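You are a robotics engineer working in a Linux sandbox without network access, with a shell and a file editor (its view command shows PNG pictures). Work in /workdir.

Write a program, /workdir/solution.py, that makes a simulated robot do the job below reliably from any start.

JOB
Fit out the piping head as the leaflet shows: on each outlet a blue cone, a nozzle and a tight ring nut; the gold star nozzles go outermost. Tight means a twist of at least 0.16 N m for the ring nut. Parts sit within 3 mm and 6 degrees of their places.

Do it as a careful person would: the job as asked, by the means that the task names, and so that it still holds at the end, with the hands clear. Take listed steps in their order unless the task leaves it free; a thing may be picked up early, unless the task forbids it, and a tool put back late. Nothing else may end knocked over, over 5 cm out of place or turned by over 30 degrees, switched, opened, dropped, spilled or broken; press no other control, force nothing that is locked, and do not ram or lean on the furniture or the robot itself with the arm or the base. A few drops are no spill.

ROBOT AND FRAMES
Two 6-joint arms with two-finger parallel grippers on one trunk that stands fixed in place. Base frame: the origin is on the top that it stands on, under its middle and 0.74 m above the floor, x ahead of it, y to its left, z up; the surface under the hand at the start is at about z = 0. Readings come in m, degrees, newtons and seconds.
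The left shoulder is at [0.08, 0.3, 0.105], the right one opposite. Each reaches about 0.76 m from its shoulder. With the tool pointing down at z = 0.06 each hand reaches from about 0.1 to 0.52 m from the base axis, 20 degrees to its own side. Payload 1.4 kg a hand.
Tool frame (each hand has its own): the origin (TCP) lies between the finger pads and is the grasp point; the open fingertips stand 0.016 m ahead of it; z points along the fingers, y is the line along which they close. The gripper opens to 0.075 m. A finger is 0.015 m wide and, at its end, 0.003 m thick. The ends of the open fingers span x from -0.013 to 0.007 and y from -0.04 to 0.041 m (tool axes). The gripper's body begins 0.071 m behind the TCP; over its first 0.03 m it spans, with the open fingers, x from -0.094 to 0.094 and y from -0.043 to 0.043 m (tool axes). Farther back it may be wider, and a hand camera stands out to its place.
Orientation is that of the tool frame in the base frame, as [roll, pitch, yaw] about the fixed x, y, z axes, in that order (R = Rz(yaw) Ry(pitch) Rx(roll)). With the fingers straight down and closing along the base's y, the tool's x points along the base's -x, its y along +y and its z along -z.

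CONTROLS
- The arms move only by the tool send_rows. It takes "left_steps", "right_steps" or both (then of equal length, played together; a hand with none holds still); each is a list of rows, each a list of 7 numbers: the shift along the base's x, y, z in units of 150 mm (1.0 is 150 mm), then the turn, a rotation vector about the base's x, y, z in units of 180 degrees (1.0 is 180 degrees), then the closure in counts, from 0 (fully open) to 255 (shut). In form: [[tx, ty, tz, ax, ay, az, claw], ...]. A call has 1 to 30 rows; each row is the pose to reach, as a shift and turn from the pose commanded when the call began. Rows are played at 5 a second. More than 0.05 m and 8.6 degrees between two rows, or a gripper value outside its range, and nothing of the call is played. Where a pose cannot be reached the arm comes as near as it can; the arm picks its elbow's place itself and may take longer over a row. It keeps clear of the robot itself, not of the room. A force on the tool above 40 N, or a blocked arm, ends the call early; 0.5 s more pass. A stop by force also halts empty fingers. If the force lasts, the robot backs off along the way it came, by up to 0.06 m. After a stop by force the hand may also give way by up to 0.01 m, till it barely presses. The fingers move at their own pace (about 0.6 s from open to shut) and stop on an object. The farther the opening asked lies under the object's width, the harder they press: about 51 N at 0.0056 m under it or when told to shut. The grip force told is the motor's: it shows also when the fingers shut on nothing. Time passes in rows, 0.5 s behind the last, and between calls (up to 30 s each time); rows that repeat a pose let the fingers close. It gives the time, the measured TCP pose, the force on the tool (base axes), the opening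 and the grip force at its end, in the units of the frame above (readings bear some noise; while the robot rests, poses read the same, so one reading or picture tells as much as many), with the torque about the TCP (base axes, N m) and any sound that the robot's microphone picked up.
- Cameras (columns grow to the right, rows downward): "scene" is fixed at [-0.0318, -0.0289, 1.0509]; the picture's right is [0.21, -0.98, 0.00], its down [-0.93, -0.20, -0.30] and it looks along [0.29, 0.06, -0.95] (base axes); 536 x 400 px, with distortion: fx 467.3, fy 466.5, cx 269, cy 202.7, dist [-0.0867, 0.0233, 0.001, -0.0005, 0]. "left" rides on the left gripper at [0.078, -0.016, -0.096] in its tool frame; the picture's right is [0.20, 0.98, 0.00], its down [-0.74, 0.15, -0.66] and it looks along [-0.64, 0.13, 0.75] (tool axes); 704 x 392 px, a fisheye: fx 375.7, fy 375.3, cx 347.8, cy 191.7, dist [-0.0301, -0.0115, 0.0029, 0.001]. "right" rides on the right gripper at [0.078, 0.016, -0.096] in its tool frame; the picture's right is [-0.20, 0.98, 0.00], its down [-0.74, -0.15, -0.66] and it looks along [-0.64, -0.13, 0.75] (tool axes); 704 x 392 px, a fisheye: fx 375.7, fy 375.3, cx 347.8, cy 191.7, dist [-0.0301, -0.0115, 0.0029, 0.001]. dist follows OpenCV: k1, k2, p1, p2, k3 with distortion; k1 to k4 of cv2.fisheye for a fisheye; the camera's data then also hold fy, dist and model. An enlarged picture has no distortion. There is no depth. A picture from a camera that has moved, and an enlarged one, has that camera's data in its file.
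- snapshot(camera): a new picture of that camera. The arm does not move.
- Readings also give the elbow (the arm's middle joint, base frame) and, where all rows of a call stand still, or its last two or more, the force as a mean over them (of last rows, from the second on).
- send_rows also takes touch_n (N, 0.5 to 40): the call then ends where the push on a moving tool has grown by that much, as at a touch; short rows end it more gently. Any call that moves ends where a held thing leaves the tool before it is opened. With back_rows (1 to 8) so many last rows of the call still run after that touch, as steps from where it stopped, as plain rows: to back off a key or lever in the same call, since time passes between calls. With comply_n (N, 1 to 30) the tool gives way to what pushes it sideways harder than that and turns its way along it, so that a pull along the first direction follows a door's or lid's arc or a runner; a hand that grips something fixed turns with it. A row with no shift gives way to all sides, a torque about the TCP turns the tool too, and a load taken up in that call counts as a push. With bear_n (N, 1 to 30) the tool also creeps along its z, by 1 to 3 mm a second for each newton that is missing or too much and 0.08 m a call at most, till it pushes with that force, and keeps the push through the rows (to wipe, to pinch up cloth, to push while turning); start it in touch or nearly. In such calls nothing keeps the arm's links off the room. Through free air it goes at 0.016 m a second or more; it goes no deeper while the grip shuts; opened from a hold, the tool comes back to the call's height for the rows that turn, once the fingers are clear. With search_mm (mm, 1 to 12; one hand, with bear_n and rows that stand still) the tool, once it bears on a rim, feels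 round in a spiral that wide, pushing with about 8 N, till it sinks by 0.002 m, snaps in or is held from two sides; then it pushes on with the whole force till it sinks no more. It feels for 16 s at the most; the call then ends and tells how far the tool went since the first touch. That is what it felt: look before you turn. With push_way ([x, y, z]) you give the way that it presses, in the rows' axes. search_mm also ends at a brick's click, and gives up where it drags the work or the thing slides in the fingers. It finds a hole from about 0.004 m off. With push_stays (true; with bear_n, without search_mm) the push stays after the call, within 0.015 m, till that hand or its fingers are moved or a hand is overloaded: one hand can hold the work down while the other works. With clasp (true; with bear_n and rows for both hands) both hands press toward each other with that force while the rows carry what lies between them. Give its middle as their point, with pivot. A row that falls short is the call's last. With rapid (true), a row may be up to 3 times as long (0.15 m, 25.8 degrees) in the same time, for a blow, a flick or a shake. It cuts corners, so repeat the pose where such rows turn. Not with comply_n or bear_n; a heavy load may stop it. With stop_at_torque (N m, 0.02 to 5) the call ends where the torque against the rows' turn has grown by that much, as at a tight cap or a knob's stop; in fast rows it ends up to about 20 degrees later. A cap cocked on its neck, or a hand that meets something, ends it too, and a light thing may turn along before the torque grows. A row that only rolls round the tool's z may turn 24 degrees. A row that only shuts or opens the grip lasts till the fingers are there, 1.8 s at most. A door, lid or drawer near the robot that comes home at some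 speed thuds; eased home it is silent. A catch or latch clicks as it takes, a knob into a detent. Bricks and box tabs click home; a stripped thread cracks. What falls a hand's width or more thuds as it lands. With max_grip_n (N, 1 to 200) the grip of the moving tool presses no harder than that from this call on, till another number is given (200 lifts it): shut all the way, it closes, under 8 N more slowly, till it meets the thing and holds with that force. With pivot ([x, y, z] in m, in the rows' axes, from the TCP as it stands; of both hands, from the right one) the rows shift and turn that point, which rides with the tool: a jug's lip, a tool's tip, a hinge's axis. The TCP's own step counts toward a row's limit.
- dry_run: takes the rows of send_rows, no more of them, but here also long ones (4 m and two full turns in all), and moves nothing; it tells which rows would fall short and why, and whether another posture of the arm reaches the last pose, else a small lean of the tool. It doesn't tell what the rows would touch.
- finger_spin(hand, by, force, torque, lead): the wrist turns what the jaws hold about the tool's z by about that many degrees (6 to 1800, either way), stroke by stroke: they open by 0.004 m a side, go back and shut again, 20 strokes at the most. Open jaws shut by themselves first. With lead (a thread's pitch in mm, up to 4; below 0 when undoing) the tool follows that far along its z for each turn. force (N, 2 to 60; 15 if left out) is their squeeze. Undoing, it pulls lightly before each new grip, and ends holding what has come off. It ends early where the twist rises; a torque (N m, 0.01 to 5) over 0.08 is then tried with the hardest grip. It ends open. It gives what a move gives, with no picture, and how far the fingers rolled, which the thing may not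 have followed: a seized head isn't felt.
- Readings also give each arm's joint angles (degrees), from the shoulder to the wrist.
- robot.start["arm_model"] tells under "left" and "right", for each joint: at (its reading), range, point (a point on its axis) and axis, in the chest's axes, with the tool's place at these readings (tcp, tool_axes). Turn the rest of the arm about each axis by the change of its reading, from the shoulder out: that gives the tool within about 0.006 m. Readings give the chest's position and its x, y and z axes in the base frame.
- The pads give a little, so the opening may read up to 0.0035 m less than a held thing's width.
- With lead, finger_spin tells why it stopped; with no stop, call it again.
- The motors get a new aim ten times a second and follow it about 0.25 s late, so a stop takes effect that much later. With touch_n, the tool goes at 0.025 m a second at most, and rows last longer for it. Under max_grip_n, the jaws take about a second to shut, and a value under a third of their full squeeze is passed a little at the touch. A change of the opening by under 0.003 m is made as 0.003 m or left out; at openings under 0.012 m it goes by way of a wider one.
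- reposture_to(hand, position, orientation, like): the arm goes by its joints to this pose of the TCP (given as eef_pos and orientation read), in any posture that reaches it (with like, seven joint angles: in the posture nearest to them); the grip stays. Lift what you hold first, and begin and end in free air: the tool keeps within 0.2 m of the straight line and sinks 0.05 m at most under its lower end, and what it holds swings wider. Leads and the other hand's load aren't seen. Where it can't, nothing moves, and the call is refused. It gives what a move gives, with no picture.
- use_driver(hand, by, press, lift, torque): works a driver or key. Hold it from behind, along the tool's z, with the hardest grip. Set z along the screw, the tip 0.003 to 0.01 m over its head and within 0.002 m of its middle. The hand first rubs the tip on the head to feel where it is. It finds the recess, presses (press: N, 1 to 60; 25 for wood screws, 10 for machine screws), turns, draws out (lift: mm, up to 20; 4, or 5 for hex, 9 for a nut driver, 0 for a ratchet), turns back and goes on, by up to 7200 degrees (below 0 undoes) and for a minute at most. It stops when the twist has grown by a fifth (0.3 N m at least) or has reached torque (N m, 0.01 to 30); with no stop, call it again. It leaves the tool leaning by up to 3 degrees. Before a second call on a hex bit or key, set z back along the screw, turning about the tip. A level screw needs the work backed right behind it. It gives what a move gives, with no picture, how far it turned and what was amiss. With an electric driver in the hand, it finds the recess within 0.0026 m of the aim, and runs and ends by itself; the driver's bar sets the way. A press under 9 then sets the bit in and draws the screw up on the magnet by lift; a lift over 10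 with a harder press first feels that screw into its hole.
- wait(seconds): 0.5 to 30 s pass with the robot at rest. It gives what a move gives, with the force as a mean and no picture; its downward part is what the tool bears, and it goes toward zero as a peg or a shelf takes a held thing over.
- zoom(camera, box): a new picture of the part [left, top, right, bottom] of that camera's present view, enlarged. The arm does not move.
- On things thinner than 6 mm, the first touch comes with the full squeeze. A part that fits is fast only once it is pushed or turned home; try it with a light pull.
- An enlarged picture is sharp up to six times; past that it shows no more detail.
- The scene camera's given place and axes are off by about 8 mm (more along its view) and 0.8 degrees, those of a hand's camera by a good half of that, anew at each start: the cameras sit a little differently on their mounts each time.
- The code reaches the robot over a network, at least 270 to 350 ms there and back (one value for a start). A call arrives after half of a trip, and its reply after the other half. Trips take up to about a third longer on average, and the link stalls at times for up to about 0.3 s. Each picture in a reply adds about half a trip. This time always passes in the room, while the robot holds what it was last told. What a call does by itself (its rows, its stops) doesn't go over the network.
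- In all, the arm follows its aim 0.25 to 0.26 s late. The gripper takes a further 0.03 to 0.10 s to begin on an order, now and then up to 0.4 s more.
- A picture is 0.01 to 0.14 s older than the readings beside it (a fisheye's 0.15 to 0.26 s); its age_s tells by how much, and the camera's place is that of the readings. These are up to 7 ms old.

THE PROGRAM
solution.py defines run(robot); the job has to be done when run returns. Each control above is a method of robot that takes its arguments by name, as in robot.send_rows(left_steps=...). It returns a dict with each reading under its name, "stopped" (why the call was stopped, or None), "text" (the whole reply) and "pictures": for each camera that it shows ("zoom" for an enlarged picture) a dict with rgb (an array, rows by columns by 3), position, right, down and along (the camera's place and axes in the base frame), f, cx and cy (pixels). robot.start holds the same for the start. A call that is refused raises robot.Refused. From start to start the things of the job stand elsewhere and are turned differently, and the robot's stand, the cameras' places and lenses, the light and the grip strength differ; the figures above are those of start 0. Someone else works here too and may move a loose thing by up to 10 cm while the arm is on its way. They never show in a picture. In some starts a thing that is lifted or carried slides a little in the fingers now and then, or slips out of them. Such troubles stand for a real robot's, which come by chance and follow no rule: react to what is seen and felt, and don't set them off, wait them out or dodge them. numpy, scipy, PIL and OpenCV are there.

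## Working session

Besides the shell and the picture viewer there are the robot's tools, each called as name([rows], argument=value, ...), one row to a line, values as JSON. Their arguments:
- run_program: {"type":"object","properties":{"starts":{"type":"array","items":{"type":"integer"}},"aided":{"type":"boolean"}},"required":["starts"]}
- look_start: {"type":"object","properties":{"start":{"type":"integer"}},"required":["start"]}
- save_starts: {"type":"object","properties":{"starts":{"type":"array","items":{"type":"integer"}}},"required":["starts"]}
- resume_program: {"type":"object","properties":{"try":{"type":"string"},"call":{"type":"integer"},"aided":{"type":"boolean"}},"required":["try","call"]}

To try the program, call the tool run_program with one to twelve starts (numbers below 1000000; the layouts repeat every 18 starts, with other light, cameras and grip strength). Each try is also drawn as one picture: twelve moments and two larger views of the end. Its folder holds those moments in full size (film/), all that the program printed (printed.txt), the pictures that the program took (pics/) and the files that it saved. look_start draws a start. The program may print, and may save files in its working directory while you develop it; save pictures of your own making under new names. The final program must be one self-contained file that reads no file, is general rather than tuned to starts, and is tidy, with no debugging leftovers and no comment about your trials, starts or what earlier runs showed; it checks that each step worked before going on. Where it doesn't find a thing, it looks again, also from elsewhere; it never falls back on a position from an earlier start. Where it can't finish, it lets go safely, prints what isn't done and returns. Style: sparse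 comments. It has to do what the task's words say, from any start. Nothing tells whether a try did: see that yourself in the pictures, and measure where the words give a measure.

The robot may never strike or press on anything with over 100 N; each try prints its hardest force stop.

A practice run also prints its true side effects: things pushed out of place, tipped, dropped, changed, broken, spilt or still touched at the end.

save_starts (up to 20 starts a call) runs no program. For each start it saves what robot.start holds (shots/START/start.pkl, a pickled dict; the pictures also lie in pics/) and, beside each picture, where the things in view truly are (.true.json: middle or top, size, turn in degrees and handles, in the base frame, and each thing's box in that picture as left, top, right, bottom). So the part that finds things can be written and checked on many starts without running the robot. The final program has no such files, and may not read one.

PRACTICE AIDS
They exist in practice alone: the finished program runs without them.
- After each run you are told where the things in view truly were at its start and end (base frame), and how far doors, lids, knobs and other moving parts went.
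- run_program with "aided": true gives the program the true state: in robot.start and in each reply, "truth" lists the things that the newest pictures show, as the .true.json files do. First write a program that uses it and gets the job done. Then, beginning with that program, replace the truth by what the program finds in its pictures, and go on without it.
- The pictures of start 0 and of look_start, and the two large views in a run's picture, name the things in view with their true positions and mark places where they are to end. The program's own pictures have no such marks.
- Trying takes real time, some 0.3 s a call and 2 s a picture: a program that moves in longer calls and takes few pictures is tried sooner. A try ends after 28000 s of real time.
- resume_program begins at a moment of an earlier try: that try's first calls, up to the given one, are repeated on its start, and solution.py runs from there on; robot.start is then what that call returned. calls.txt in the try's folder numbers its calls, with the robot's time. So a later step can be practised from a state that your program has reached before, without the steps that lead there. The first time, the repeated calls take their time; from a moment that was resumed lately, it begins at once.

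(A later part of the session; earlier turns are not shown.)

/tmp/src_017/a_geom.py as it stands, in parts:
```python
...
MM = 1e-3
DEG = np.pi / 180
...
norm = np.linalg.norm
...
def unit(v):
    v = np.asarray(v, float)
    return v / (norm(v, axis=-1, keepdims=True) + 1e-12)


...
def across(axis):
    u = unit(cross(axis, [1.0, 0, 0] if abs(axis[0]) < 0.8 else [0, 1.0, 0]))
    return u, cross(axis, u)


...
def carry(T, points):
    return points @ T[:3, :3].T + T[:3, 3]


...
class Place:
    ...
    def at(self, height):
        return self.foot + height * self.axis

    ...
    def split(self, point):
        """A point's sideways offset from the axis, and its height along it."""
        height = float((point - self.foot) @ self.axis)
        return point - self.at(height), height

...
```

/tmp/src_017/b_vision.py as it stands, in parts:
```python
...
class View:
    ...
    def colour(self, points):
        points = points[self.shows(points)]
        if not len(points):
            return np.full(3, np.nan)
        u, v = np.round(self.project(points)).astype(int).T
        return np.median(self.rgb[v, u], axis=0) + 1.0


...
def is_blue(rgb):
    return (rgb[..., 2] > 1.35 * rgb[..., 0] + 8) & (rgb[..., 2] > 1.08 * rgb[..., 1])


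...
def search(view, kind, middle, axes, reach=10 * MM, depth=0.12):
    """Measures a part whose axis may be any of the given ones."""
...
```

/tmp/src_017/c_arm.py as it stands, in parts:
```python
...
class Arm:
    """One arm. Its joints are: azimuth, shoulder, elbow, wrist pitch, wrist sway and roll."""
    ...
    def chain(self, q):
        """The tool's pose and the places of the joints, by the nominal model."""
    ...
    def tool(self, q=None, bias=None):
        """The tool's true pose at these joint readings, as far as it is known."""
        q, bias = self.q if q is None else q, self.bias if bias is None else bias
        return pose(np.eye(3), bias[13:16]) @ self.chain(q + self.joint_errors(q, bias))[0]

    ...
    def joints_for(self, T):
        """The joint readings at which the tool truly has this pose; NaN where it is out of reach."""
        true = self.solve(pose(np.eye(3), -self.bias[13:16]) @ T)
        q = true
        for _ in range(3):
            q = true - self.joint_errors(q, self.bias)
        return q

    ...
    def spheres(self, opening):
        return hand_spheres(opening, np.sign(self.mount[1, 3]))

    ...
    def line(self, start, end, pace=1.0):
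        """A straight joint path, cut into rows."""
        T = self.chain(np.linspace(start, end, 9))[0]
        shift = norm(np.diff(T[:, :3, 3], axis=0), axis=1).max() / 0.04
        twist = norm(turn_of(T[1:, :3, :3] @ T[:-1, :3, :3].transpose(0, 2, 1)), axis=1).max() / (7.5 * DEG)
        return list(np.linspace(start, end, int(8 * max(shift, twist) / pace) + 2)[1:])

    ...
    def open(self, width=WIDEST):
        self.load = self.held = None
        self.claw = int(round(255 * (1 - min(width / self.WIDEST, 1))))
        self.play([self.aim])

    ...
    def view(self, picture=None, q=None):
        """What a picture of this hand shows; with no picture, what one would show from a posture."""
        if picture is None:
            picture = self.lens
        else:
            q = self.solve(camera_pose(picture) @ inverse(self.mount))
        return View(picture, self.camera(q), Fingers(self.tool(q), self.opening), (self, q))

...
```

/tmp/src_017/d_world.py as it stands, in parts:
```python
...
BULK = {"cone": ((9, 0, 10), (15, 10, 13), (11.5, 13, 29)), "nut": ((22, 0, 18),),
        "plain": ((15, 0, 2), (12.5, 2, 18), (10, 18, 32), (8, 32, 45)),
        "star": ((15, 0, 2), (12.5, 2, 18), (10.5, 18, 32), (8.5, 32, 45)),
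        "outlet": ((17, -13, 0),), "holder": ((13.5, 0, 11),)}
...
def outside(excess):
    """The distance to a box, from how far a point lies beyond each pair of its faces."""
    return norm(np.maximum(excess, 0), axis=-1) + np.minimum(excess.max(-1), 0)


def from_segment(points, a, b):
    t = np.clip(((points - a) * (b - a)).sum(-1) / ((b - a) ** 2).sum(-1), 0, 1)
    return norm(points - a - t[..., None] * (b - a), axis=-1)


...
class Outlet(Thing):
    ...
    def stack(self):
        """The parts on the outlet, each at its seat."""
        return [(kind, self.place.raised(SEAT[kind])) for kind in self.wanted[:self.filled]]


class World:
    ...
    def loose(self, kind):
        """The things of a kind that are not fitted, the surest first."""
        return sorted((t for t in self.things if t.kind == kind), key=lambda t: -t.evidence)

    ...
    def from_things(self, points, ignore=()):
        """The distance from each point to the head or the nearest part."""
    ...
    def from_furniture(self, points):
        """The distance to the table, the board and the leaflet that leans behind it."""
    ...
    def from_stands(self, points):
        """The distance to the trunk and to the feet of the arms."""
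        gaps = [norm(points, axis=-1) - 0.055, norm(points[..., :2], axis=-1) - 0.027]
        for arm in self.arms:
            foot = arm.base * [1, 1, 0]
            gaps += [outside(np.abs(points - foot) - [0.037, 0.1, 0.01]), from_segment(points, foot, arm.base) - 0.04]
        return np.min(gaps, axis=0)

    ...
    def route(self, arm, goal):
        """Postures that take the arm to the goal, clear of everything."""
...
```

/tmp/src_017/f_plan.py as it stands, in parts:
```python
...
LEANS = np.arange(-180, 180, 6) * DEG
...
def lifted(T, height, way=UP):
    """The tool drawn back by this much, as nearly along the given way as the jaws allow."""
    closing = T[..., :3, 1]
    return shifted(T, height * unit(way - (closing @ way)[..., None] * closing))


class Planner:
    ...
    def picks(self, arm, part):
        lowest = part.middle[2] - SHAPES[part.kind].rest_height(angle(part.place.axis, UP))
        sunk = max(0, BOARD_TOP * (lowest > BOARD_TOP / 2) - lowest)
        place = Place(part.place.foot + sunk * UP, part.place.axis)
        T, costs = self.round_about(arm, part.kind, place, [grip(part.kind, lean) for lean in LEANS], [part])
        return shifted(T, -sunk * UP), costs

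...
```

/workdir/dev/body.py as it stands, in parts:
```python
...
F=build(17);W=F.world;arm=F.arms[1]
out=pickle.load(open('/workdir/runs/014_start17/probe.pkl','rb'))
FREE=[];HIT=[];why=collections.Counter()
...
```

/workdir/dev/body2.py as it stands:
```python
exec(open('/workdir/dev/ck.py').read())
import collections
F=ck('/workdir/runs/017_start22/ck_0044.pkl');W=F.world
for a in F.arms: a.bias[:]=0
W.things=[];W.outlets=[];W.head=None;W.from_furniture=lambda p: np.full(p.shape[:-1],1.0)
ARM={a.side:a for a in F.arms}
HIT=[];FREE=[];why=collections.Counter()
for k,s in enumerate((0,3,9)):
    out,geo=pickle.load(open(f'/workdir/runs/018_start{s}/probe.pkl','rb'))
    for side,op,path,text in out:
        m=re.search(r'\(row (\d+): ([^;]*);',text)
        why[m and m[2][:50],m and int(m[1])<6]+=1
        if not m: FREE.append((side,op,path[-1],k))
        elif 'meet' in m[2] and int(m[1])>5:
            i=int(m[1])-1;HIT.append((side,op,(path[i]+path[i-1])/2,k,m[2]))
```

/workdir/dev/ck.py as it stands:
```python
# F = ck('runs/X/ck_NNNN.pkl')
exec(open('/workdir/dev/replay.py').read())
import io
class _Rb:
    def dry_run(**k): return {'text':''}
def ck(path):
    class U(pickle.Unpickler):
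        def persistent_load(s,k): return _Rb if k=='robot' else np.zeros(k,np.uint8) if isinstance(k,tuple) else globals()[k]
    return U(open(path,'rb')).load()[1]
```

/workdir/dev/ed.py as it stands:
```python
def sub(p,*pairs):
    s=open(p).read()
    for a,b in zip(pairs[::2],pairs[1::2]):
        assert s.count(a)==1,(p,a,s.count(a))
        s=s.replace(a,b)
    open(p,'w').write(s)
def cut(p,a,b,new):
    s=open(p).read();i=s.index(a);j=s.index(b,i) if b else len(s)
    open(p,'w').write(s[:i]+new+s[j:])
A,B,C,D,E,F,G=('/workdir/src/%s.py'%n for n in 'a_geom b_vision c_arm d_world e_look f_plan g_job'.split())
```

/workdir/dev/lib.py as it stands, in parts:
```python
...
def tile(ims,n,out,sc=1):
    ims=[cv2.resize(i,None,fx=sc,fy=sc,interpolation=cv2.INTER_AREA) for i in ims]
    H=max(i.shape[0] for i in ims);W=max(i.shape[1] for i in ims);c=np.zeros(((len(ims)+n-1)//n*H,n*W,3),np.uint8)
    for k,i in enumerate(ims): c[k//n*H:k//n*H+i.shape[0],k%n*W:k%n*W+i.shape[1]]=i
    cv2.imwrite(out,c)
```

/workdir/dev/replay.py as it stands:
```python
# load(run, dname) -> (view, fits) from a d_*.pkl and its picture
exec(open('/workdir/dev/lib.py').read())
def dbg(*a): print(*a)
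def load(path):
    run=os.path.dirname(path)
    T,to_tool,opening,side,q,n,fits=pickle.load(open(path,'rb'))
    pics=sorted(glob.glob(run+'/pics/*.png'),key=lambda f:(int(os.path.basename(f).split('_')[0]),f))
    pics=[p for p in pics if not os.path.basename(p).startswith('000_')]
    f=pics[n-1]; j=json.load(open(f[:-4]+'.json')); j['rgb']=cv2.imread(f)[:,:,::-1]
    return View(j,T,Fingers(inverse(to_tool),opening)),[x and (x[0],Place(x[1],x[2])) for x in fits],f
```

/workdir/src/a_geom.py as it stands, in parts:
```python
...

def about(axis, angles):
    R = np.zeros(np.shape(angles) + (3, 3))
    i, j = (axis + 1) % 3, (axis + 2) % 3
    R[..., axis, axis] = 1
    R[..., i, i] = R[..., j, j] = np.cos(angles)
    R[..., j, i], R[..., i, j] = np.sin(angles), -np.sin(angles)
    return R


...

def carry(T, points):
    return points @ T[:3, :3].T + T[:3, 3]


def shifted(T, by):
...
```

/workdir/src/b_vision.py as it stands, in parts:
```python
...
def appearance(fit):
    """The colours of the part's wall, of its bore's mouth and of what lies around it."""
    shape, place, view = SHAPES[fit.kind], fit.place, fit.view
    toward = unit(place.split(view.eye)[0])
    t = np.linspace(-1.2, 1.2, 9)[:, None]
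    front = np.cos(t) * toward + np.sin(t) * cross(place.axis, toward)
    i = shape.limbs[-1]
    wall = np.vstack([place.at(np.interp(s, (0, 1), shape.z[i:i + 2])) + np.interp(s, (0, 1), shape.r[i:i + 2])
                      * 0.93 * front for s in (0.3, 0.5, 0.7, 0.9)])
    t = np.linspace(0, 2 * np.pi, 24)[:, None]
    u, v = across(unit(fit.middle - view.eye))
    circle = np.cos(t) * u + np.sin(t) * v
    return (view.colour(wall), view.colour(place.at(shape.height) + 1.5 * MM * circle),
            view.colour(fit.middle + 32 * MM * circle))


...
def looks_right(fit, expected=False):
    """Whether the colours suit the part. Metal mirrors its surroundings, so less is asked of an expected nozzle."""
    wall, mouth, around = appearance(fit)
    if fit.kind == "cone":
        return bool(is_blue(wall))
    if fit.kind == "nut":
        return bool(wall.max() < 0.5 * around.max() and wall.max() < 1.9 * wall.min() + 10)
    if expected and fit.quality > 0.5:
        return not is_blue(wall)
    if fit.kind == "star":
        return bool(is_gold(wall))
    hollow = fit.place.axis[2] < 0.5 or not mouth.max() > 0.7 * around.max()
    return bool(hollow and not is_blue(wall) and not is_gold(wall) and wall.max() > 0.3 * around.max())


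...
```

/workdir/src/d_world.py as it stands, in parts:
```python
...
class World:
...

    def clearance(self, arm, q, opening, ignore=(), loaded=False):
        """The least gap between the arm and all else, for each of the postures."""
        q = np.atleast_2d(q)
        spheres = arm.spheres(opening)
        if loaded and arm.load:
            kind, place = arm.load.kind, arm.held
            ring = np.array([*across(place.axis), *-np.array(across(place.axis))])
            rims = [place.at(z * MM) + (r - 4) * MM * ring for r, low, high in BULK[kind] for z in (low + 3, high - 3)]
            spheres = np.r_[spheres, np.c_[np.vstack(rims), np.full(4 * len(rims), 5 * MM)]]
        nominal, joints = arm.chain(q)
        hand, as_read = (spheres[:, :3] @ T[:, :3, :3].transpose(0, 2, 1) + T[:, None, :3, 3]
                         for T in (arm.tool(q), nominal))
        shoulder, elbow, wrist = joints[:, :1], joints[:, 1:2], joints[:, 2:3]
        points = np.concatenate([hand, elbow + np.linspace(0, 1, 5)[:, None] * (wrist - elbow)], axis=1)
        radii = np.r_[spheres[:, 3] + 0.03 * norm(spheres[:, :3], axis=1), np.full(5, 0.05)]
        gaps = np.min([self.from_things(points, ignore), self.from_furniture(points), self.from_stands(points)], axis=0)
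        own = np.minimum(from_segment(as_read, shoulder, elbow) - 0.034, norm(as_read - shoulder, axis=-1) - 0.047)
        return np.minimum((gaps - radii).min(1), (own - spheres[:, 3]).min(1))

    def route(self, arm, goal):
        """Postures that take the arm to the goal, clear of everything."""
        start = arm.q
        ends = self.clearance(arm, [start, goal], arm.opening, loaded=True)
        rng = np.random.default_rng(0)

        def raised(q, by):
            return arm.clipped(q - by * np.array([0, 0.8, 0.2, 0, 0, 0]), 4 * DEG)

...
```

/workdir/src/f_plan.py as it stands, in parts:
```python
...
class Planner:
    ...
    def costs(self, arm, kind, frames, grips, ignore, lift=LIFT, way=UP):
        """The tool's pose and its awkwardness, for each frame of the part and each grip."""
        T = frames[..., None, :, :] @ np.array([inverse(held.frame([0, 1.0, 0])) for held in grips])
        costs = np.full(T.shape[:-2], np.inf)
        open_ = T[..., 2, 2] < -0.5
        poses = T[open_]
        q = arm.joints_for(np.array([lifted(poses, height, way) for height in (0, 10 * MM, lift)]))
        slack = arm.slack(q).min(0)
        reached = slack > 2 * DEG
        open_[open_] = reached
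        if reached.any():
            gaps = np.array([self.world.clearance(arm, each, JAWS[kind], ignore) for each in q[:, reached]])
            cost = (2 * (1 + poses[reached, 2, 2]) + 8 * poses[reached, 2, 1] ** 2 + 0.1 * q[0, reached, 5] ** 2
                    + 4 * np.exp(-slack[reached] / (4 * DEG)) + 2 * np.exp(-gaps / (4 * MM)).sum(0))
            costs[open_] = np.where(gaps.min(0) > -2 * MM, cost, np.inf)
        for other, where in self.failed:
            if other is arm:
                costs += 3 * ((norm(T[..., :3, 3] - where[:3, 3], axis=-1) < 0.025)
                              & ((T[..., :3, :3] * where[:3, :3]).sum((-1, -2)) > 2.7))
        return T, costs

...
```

```bash
cd /workdir && cat > /tmp/t6.py <<'EOF'
exec(open('/workdir/dev/body2.py').read())
np.set_printoptions(precision=1)
def gap(a,q,op):
    T,j=a.chain(q);S=a.spheres(op);P=carry(T,S[:,:3]);u=unit(j[1]-j[0])
    g=np.array([from_segment(P,j[0],j[1])-.027,from_segment(P,j[0],j[0]+.035*u)-.039,norm(P-j[0],axis=1)-.045,W.from_stands(P)])-S[:,3]
    return round(g.min()/MM,1),tuple(map(int,np.unravel_index(g.argmin(),g.shape)))
for d in sorted(glob.glob('/workdir/runs/017*')):
    rec={r[0]:r for r in pickle.load(open(d+'/rec.pkl','rb'))};last=None
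    for l in open(d+'/log.txt'):
        if 'out of reach' in l:
            n=int(l.split()[0][1:]);r=rec[n];a=ARM[r[1]]
            if last is None or abs(last-r[2]).max()>.02: print(d[-2:],n,re.search(r'\(row \d+: ([^;]*)',l)[1][:40],r[2]/DEG,round(r[6]/MM),gap(a,r[2],r[6]),gap(a,r[2],.075))
            last=r[2]
R=[(gap(ARM[s],q,.075),q/DEG,s) for s,op,q,k,t in HIT]
print(np.percentile([r[0][0] for r in R],[0,2,10,50,90,98,100]))
for r in sorted(R,key=lambda r:-r[0][0])[:90:4]: print(r)
EOF
python3 /tmp/t6.py
```

```text
22 228 the arm would meet the robot's body [ 51.4  -9.9 127.9  84.4  15.5  64.1] 44 (np.float64(8.9), (2, 64)) (np.float64(-1.8), (2, 64))
22 255 the arm would meet the robot's body [ 47.9   0.6 116.4  93.9   4.9  52.6] 43 (np.float64(22.8), (2, 32)) (np.float64(9.8), (2, 32))
22 291 the arm would meet the robot's body [ 55.2  -6.2 126.   85.2  12.5  59.4] 29 (np.float64(4.6), (3, 15)) (np.float64(2.3), (2, 56))
29 165 the arm would meet the robot's body [ -6.4  -4.5 126.3  77.3 -13.  -18.8] 44 (np.float64(-2.9), (1, 12)) (np.float64(-2.9), (1, 12))
34 874 joint 4 at its end (1 is at the shoulder [-83.9  43.5  35.4  95.9 -21.6 -83.7] 58 (np.float64(74.1), (3, 56)) (np.float64(67.2), (3, 56))
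51 264 the arm would meet the robot's body [ 97.4  -5.7 124.9  71.1  26.5 -78.5] 45 (np.float64(38.0), (3, 10)) (np.float64(29.0), (3, 78))
51 266 the arm would meet the robot's body [ 97.4  -4.5 126.4  69.   26.4 -80.4] 45 (np.float64(36.5), (3, 78)) (np.float64(25.3), (3, 78))
51 270 the arm would meet the robot's body [ 97.4  -3.  128.6  65.   26.5 -81.1] 45 (np.float64(30.7), (3, 78)) (np.float64(18.6), (3, 78))
53 831 the arm would meet the robot's body [ 37.9 -22.3 120.   81.9   4.6   4.8] 58 (np.float64(-0.6), (1, 12)) (np.float64(-0.6), (1, 12))
53 881 the arm would meet the robot's body [ 38.7 -21.1 119.1  83.    6.9   4.6] 58 (np.float64(1.0), (1, 12)) (np.float64(1.0), (1, 12))
53 967 the arm would meet the robot's body [ 38.4 -22.2 120.9  80.4   6.1   5.9] 57 (np.float64(-3.1), (1, 12)) (np.float64(-3.1), (1, 12))
53 1030 the arm would meet the robot's body [-38.1 -32.2 128.   84.4 -17.2  18.7] 43 (np.float64(9.1), (2, 64)) (np.float64(1.8), (2, 56))
53 1057 the arm would meet the robot's body [-37.5 -32.5 127.7  85.  -16.2  21.5] 43 (np.float64(8.3), (2, 64)) (np.float64(-0.6), (2, 56))
53 1110 the arm would meet the robot's body [-36.5 -33.  127.5  85.  -15.9  19.4] 43 (np.float64(9.0), (2, 64)) (np.float64(0.8), (2, 56))
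53 1137 the arm would meet the robot's body [-37.  -32.5 127.7  84.9 -16.   21.2] 43 (np.float64(8.3), (2, 64)) (np.float64(-0.3), (2, 56))
53 1164 the arm would meet the robot's body [-38.  -31.8 127.6  85.  -16.4  22.9] 43 (np.float64(8.4), (2, 64)) (np.float64(-0.9), (2, 56))
53 1171 the arm would meet the robot's body [-39.4 -31.9 127.7  85.  -16.8  23.8] 43 (np.float64(8.4), (2, 64)) (np.float64(-1.0), (2, 56))
[-34.4 -12.1  -6.1   1.4   6.9  15.8  31.1]
((np.float64(31.1), (3, 75)), array([ 90.6,  -8.1, 114.4,  85.3,   4.2,  48.7]), 'right')
((np.float64(25.3), (2, 48)), array([-104.9,  -14.6,  119.1,   86.6,    7.3,   56.9]), 'right')
((np.float64(21.8), (2, 73)), array([ 72.4, -29.1, 136. ,  66.6,   6.6, -87.5]), 'left')
((np.float64(20.2), (3, 10)), array([-85.5,  16.2, 106.1,  94.6,  -6.6,  -2.1]), 'left')
((np.float64(18.9), (2, 71)), array([ 89.4, -44.9, 147.6,  55.5,  36. , -54.4]), 'left')
((np.float64(18.3), (1, 12)), array([ 41.4, -14.5, 122.4,  83.9,  -7.7, -37.6]), 'right')
((np.float64(17.5), (2, 78)), array([ 12.7,   1.6, 137.4,  68.4, -37.1,  85.6]), 'right')
((np.float64(16.6), (0, 12)), array([-76.2, -15.7, 117.8,  91.9,  -9.9, -16.6]), 'left')
((np.float64(16.2), (0, 12)), array([-118. ,  -12.5,  128.2,   82.4,  -39.8,    2. ]), 'right')
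((np.float64(15.6), (2, 55)), array([-56.1, -26.1, 123. ,  84.8,  11.5, -34.2]), 'left')
((np.float64(15.3), (2, 47)), array([-63.2, -28.7, 123.5,  90.7, -15.5, -34.2]), 'left')
((np.float64(14.3), (2, 63)), array([ 57. , -11.4, 126.5,  82.1,  -3.2, -76.8]), 'left')
((np.float64(13.9), (1, 69)), array([ -10.4,  -35.2,  120.4,   96.6,   13. , -112.1]), 'left')
((np.float64(13.4), (2, 72)), array([-59.9, -26.2, 138.5,  65.9, -21.7,  24.3]), 'right')
((np.float64(13.1), (2, 73)), array([-40.5, -53.5, 147.3,  58.5,   3.3, -85. ]), 'right')
((np.float64(12.8), (2, 32)), array([ 73. , -10.2, 117. ,  93.8,   4.6,  29.5]), 'left')
((np.float64(12.5), (2, 73)), array([ 48.5, -28.9, 138.3,  66.4,   9.5, -75.5]), 'right')
((np.float64(12.3), (0, 12)), array([ 36.3,  -5.5, 118.8,  90.6,  -6. , -26.8]), 'right')
((np.float64(11.9), (2, 70)), array([-22.2, -45.1, 123.1,  93. , -22.7, 107.8]), 'left')
((np.float64(11.4), (3, 16)), array([-84.9,   7.9, 115.9,  94. ,  -7.4, -52.6]), 'left')
((np.float64(11.2), (3, 22)), array([-79.8,  33.7,  68.5,  93.1,  12.8,  12.5]), 'left')
((np.float64(10.6), (3, 15)), array([-81. ,  18.5,  85.6,  73.4,   9.3, -96.5]), 'left')
((np.float64(10.4), (2, 74)), array([ 34.9, -50.3, 145.2,  60.8,  -9.2,  80.4]), 'right')
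```

```bash
cd /workdir && cat > /tmp/t7.py <<'EOF'
exec(open('/workdir/dev/body2.py').read())
np.set_printoptions(precision=1)
for own,path,text in pickle.load(open('/workdir/runs/014_start17/probe.pkl','rb')):
    m=re.search(r'\(row (\d+): ([^;]*);',text)
    if not m: FREE.append(('right',0,path[-1],3))
    elif 'body' in m[2] and int(m[1])>7: k=int(m[1])-1;HIT.append(('right',0,(path[k]+path[k-1])/2,3,''))
def P(side,q):
    a=ARM[side];T,j=a.chain(q);S=a.spheres(.075);X=carry(T,S[:,:3]);u=unit(j[1]-j[0])
    own=(np.array([from_segment(X,j[0],j[1])-.027,from_segment(X,j[0],j[0]+.035*u)-.039,norm(X-j[0],axis=1)-.045])-S[:,3]).min()
    return np.c_[X,S[:,3]]/MM,own/MM
PH=[P(h[0],h[2]) for h in HIT];PF=[P(h[0],h[2]) for h in FREE]
A=np.vstack([p for p,o in PH+PF]);A=A[(np.abs(A[:,0])<140)&(np.abs(A[:,1])<200)]
ims=[]
for z in (10,30,50,70,90,110,140,170,200):
    im=np.full((400,560,3),0,np.uint8)
    for x,y,zz,r in A[np.abs(A[:,2]-z)<A[:,3]+3]: cv2.circle(im,(280-int(y*2),200-int(x*2)),int(2*np.sqrt(max(r*r-(zz-z)**2,1))),(255,255,255),-1)
    for t in range(-140,141,20):
        c=(0,0,255) if t==0 else (120,160,120); cv2.line(im,(280+2*t,0),(280+2*t,400),c); cv2.line(im,(0,200+2*t),(560,200+2*t),c)
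    cv2.putText(im,'z=%d'%z,(5,20),0,.7,(0,0,255),2);ims.append(im)
tile(ims,3,'/tmp/m.png',.85)
pickle.dump((PH,PF,HIT),open('/tmp/trunk.pkl','wb'))
EOF
python3 /tmp/t7.py
```

```text
(no output)
```

View /tmp/m.png

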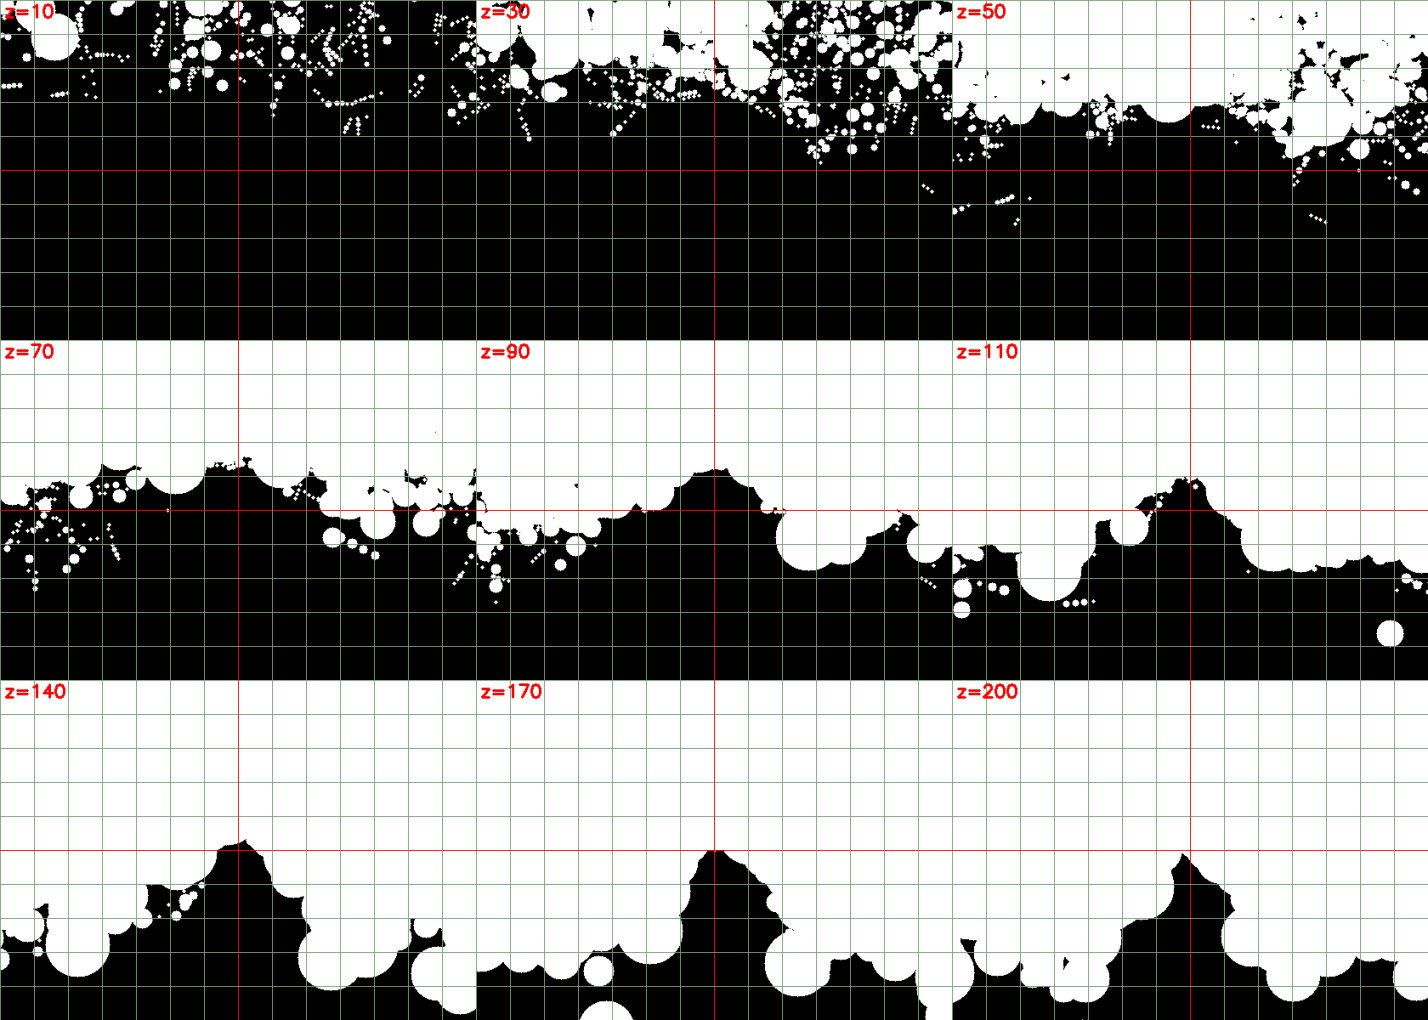

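```bash
cd /workdir && cat > /tmp/t8.py <<'EOF'
exec(open('/workdir/dev/lib.py').read())
from scipy.optimize import least_squares
np.set_printoptions(precision=1)
PH,PF,HIT=pickle.load(open('/tmp/trunk.pkl','rb'))
sel=[i for i,(p,o) in enumerate(PH) if o>12 and np.abs(p[:,1]).min()<170]
X=np.array([PH[i][0] for i in sel]);Y=np.array([p for p,o in PF+[h for h in PH if h[1]<=12]]);print(len(X),len(Y))
def parts(x,S):
    P=S[...,:3]
    bar=outside(np.stack([P[...,0]-x[0],P[...,2]-x[1]],-1))-x[2]
    post=norm(P[...,:2]-[x[3],0],axis=-1)-x[4]
    ball=norm(P-[x[5],0,x[6]],axis=-1)-x[7]
    return (np.array([bar,post,ball])-S[...,3]).min(2)
x0=np.array([30,45,8,-25,25,-25,60,55.])
s=least_squares(lambda x:np.r_[parts(x,X).min(0),np.minimum(parts(x,Y).min(0),0),.05*(x-x0)],x0,loss='soft_l1',f_scale=2)
g=parts(s.x,X);print(s.x,np.bincount(g.argmin(0)))
for k in range(3): print(k,np.percentile(g.min(0)[g.argmin(0)==k],[0,5,25,50,75,95,100]))
print(np.percentile(parts(s.x,Y).min(0),[0,.5,1,2]))
for i in np.argsort(-g.min(0))[:12]: print(round(g.min(0)[i]),g.argmin(0)[i],round(PH[sel[i]][1]),HIT[sel[i]][0],HIT[sel[i]][2]/DEG,X[i][X[i][:,0].argmin()],X[i][15])
EOF
python3 /tmp/t8.py; python3 -c "
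import cv2
im=cv2.imread('start0/pics/000_scene.png');cv2.imwrite('/tmp/m.png',cv2.resize(im,None,fx=2,fy=2,interpolation=cv2.INTER_CUBIC))"
```

```text
265 2330
[125.7  66.2 -51.7 -15.2  14.1  -0.8  81.4  33.4] [109  28 128]
0 [-25.9 -10.5  -1.8  12.4  27.5  41.1  88.1]
1 [-10.6  -7.3   0.7   3.6   8.7  21.1  42.1]
2 [-12.   -7.3  -1.4   0.4   5.2  17.8  41. ]
[-30.5  -9.9  -7.7  -4.2]
88 0 14 left [ -10.4  -35.2  120.4   96.6   13.  -112.1] [109.1 290.3 181.4  14.5] [134.1 185.5 105.7   1.7]
44 0 17 left [-76.2 -15.7 117.8  91.9  -9.9 -16.6] [ 30.6 246.9 197.3  20. ] [131.8 236.2  79.9   1.7]
44 0 16 left [-56.1 -26.1 123.   84.8  11.5 -34.2] [  9.1 202.5 198.7  20. ] [ 81.3 212.5  61.4   1.7]
43 0 12 right [ 36.3  -5.5 118.8  90.6  -6.  -26.8] [  96.2 -234.1   62.1    1.7] [  96.2 -234.1   62.1    1.7]
43 0 16 left [-90.  -15.2 120.5  88.5 -11.9  26.5] [ 14.1 132.3 123.   14.5] [153.1 187.9  67.3   1.7]
42 1 32 right [105.6  -8.  109.3  96.2  -2.6 -27.6] [ -59.1 -130.4  163.2   14.5] [  15.1 -213.8   93.3    1.7]
42 0 17 right [ 40.1 -15.4 120.4  92.5   2.1 101.2] [  96.2 -206.    58.1    1.7] [ 162.3 -170.3   35.4    1.7]
41 2 51 right [ 99.2  -5.6 114.9  86.6  20.6 -28.7] [  -1.7 -112.8  110.    14.5] [  96.1 -187.9   63.6    1.7]
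40 0 18 right [ 62.4 -29.7 124.1  82.6   3.   67.8] [   3.7 -142.5  172.4   20. ] [  95.1 -124.5   58.4    1.7]
40 0 12 right [ 48.5 -28.9 138.3  66.4   9.5 -75.5] [  99.4 -197.5   81.9   14.5] [ 175.4 -270.9    3.2    1.7]
38 0 27 right [  75.6  -37.1  141.8   55.1   15.7 -109.8] [  71.8 -160.8  121.1   20. ] [ 203.8 -165.8   26.7    1.7]
38 0 15 left [-63.2 -28.7 123.5  90.7 -15.5 -34.2] [ 14.5 241.3 170.7  20. ] [134.1 271.   75.8   1.7]
```

View /tmp/m.png

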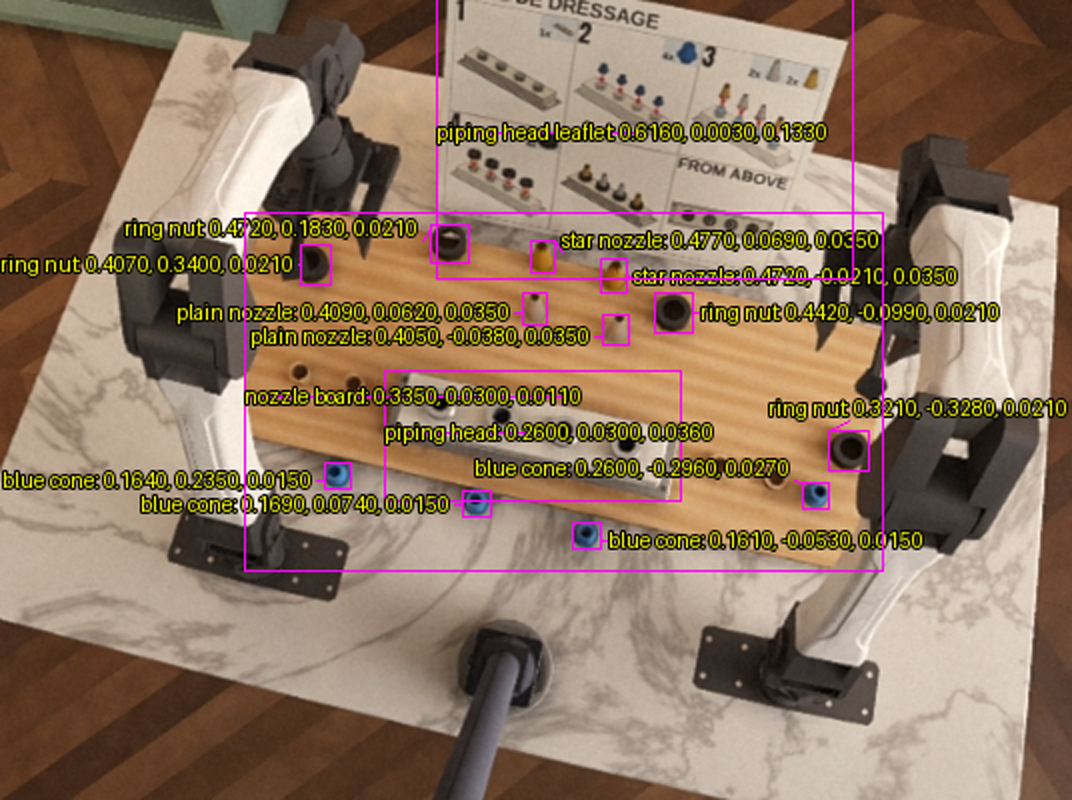

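```bash
cd /workdir && cat > /tmp/e3.py <<'EOF'
exec(open('/workdir/dev/ed.py').read())
cut(D,'    def clearance(','    def route(','''    def from_body(self, arm, q):
        """The gap between the hand and the robot as the robot reckons it: by its readings, with open jaws."""
        T, joints = arm.chain(q)
        spheres = arm.spheres(Arm.WIDEST)
        hand, shoulder, elbow = carry(T, spheres[:, :3]), joints[:, :1], joints[:, 1:2]
        gaps = [from_segment(hand, shoulder, shoulder + share * (elbow - shoulder)) - radius
                for share, radius in ((0.01, 0.045), (0.13, 0.039), (1, 0.029))]
        return (np.min([*gaps, self.from_stands(hand)], axis=0) - spheres[:, 3]).min(1)

    def clearance(self, arm, q, opening, ignore=(), loaded=False):
        """The least gap between the arm and all else, for each of the postures."""
        q = np.atleast_2d(q)
        spheres = arm.spheres(opening)
        if loaded and arm.load:
            kind, place = arm.load.kind, arm.held
            ring = np.array([*across(place.axis), *-np.array(across(place.axis))])
            rims = [place.at(z * MM) + (r - 4) * MM * ring for r, low, high in BULK[kind] for z in (low + 3, high - 3)]
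            spheres = np.r_[spheres, np.c_[np.vstack(rims), np.full(4 * len(rims), 5 * MM)]]
        joints = arm.chain(q)[1]
        forearm = np.linspace(joints[:, 1], joints[:, 2], 5, axis=1)
        points = np.concatenate([carry(arm.tool(q), spheres[:, :3]), forearm], axis=1)
        radii = np.r_[spheres[:, 3] + 0.03 * norm(spheres[:, :3], axis=1), np.full(5, 0.05)]
        gaps = np.min([self.from_things(points, ignore), self.from_furniture(points), self.from_stands(points)], axis=0)
        return np.minimum((gaps - radii).min(1), self.from_body(arm, q))

''')
sub(A,'''def carry(T, points):
    return points @ T[:3, :3].T + T[:3, 3]
''','''def carry(T, points):
    origin = T[:3, 3] if T.ndim == 2 else T[:, None, :3, 3]
    return points @ T[..., :3, :3].swapaxes(-1, -2) + origin
''')
sub(F,'for height in (0, 10 * MM, lift)]','for height in (0, 10 * MM, 25 * MM, lift)]','+ 2 * np.exp(-gaps / (4 * MM)).sum(0))','+ [2, 2, 1, 1] @ np.exp(-gaps / (4 * MM)))')
sub(B,'''    if fit.kind == "cone":
        return bool(is_blue(wall))
''','''    if fit.kind == "cone":
        return bool(is_blue(wall) or is_blue(fit.view.colour(circle(fit.place.at(13 * MM), fit.place.axis, 13 * MM))))
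''','''    t = np.linspace(0, 2 * np.pi, 24)[:, None]
    u, v = across(unit(fit.middle - view.eye))
    circle = np.cos(t) * u + np.sin(t) * v
    return (view.colour(wall), view.colour(place.at(shape.height) + 1.5 * MM * circle),
            view.colour(fit.middle + 32 * MM * circle))
''','''    sight = unit(fit.middle - view.eye)
    mouth, around = circle(place.at(shape.height), sight, 1.5 * MM), circle(fit.middle, sight, 32 * MM)
    return [view.colour(points) for points in (wall, mouth, around)]
''')
sub(A,'''def about(axis, angles):''','''def circle(centre, axis, radius, count=24):
    t = np.linspace(0, 2 * np.pi, count, endpoint=False)[:, None]
    u, v = across(axis)
    return centre + radius * (np.cos(t) * u + np.sin(t) * v)


def about(axis, angles):''')
sub(D,'''            ring = np.array([*across(place.axis), *-np.array(across(place.axis))])
            rims = [place.at(z * MM) + (r - 4) * MM * ring for r, low, high in BULK[kind] for z in (low + 3, high - 3)]
''','''            rims = [circle(place.at(z * MM), place.axis, (r - 4) * MM, 4)
                    for r, low, high in BULK[kind] for z in (low + 3, high - 3)]
''')
EOF
python3 /tmp/e3.py; python3 dev/plan.py 4 6 11 15 17 9 2>&1 | tail -8; cat > /tmp/t9.py <<'EOF'
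exec(open('/workdir/dev/ck.py').read())
np.set_printoptions(precision=1)
for c in ('0214','0266'):
    F=ck(f'/workdir/runs/017_start22/ck_{c}.pkl');W=F.world;part=W.loose('cone')[0];print(part.middle/MM,part.place.axis)
    for arm in F.arms:
        T,costs=F.planner.picks(arm,part)
        for i in np.argsort(costs.ravel())[:6]:
            s,l=np.unravel_index(i,costs.shape)
            if np.isfinite(costs[s,l]):
                q=arm.joints_for(np.array([lifted(T[s,l],h*MM) for h in (0,10,25,42)]))
                print(arm.side,round(LEANS[l]/DEG),round(costs[s,l],1),q[0]/DEG,W.from_body(arm,q)/MM,W.clearance(arm,q,.044,[part])/MM,'tilt',round(np.arcsin(T[s,l,2,1])/DEG))
EOF
python3 /tmp/t9.py
```

```text
4 cL6(0.2+0.1) cR6(0.1+0.1) [cL90(1.8+7.6)>55] cR18(0.7+0.4) [cL90(5.9+7.6)>55] cR30(0.5+1.1) sL6(0.2+0.1) sL6(0.1+0.1) pL6(0.1+0.1) pR12(0.2+0.2) nL12(1.0+1.4) nL12(1.0+1.5) nL12(1.0+1.5) nR12(1.5+1.4) 51s
6 cR6(0.1+0.2) cR6(0.1+0.2) cL6(0.1+0.2) [cR120(4.5+9.8)>66] cL-12(1.1+0.4) sL6(0.1+0.2) sR12(0.2+0.2) pL18(0.3+0.4) pR24(0.4+0.6) nR12(1.0+1.5) nL12(1.0+1.6) nR12(1.0+1.5) nL12(1.0+1.5) 34s
11 cR6(0.2+0.1) cR6(0.1+0.1) cL6(0.2+0.1) [cL96(1.0+7.7)>55] cR24(0.8+0.7) pR6(0.1+0.1) pR12(0.2+0.2) sL12(0.2+0.2) sL18(0.2+0.5) nR12(1.0+1.4) nR12(1.0+1.4) nL12(1.0+1.5) nR12(1.1+1.4) 32s
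15 cR6(0.1+0.1) [cR-72(0.9+6.8)>55] cR18(0.7+0.4) [cL-78(0.8+6.9)>55] cL18(0.7+0.4) sL6(0.2+0.1) sR12(0.2+0.2) pR12(0.4+0.2) nR12(1.0+1.4) nL12(1.0+1.4) nL12(1.5+1.5) 34s
17 cR0(0.1+0.2) cR-6(0.1+0.6) cL6(0.1+0.4) cR18(0.3+0.7) pR6(0.2+0.3) sL6(0.1+0.5) sR0(0.2+0.6) pL18(0.2+0.9) nR12(1.0+1.7) nL18(1.0+2.8) nR0(1.1+8.3) nR-18(1.3+10.8) 19s
9 cL6(0.2+0.1) cR6(0.1+0.1) cR6(0.1+0.1) cL6(0.1+0.1) pR6(0.1+0.1) sL6(0.1+0.1) pR12(0.2+0.2) sL18(0.2+0.5) nR12(1.0+1.4) nR12(1.0+1.4) nL12(1.0+1.4) nR12(1.4+1.4) 22s
[112.5 356.1  17.2] [-1.  -0.  -0.3]
left -132 2.6 [ 24.8  -2.3 126.8  80.5  -2.9  27.7] [2.6 8.1 8.5 3.2] [2.6 8.1 8.5 3.2] tilt -10
left -126 3.3 [ 33.   -3.9 126.6  81.8   3.4  41.4] [10.1  8.2  6.1  4.2] [2.9 8.2 6.1 4.2] tilt -19
left -126 3.4 [ 27.7  -8.8 128.9  79.5  -1.1  30.5] [1.8 6.8 4.8 0.9] [1.8 6.8 4.8 0.9] tilt -10
left -138 3.4 [ 22.5   4.1 124.6  81.7  -4.4  25.3] [ 5.1 10.8 12.2  5.4] [ 0.   9.9 12.2  5.4] tilt -10
left -132 3.6 [ 29.4   1.6 124.8  82.6   1.2  38.4] [10.8 12.4  9.3  5.6] [1.5 8.2 9.3 5.6] tilt -19
left -120 4.0 [ 37.2  -9.1 128.3  81.2   5.8  44.9] [4.5 3.6 2.9 2.3] [3.7 3.6 2.9 2.3] tilt -19
[109.1 359.9  18.7] [-0.9 -0.2 -0.3]
left -138 2.5 [ 30.    1.9 124.7  81.7  -3.1  24.7] [ 2.4  8.3 13.6  6.7] [ 2.4  8.3 13.6  6.7] tilt -9
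left -132 2.7 [ 37.   -0.7 125.   82.5   2.8  38. ] [ 6.9  7.7 10.   6.2] [ 5.   7.7 10.   6.2] tilt -19
left -126 2.7 [ 40.7  -6.2 126.8  81.7   5.   41. ] [7.  7.6 6.7 5. ] [5.3 7.6 6.7 5. ] tilt -19
left -144 2.9 [ 28.    8.3 122.4  83.2  -4.4  22.6] [ 4.5 10.8 13.9  7.9] [ 1.2 10.8 13.9  7.9] tilt -9
left -120 3.6 [ 45.  -11.4 128.6  81.2   7.5  44.5] [4.7 4.  3.5 3. ] [4.7 4.  3.5 3. ] tilt -19
left -138 3.7 [ 33.7   4.9 123.   83.6   0.8  35.3] [ 6.9  7.8 12.2  7.3] [ 1.4  7.8 12.2  7.3] tilt -19
```

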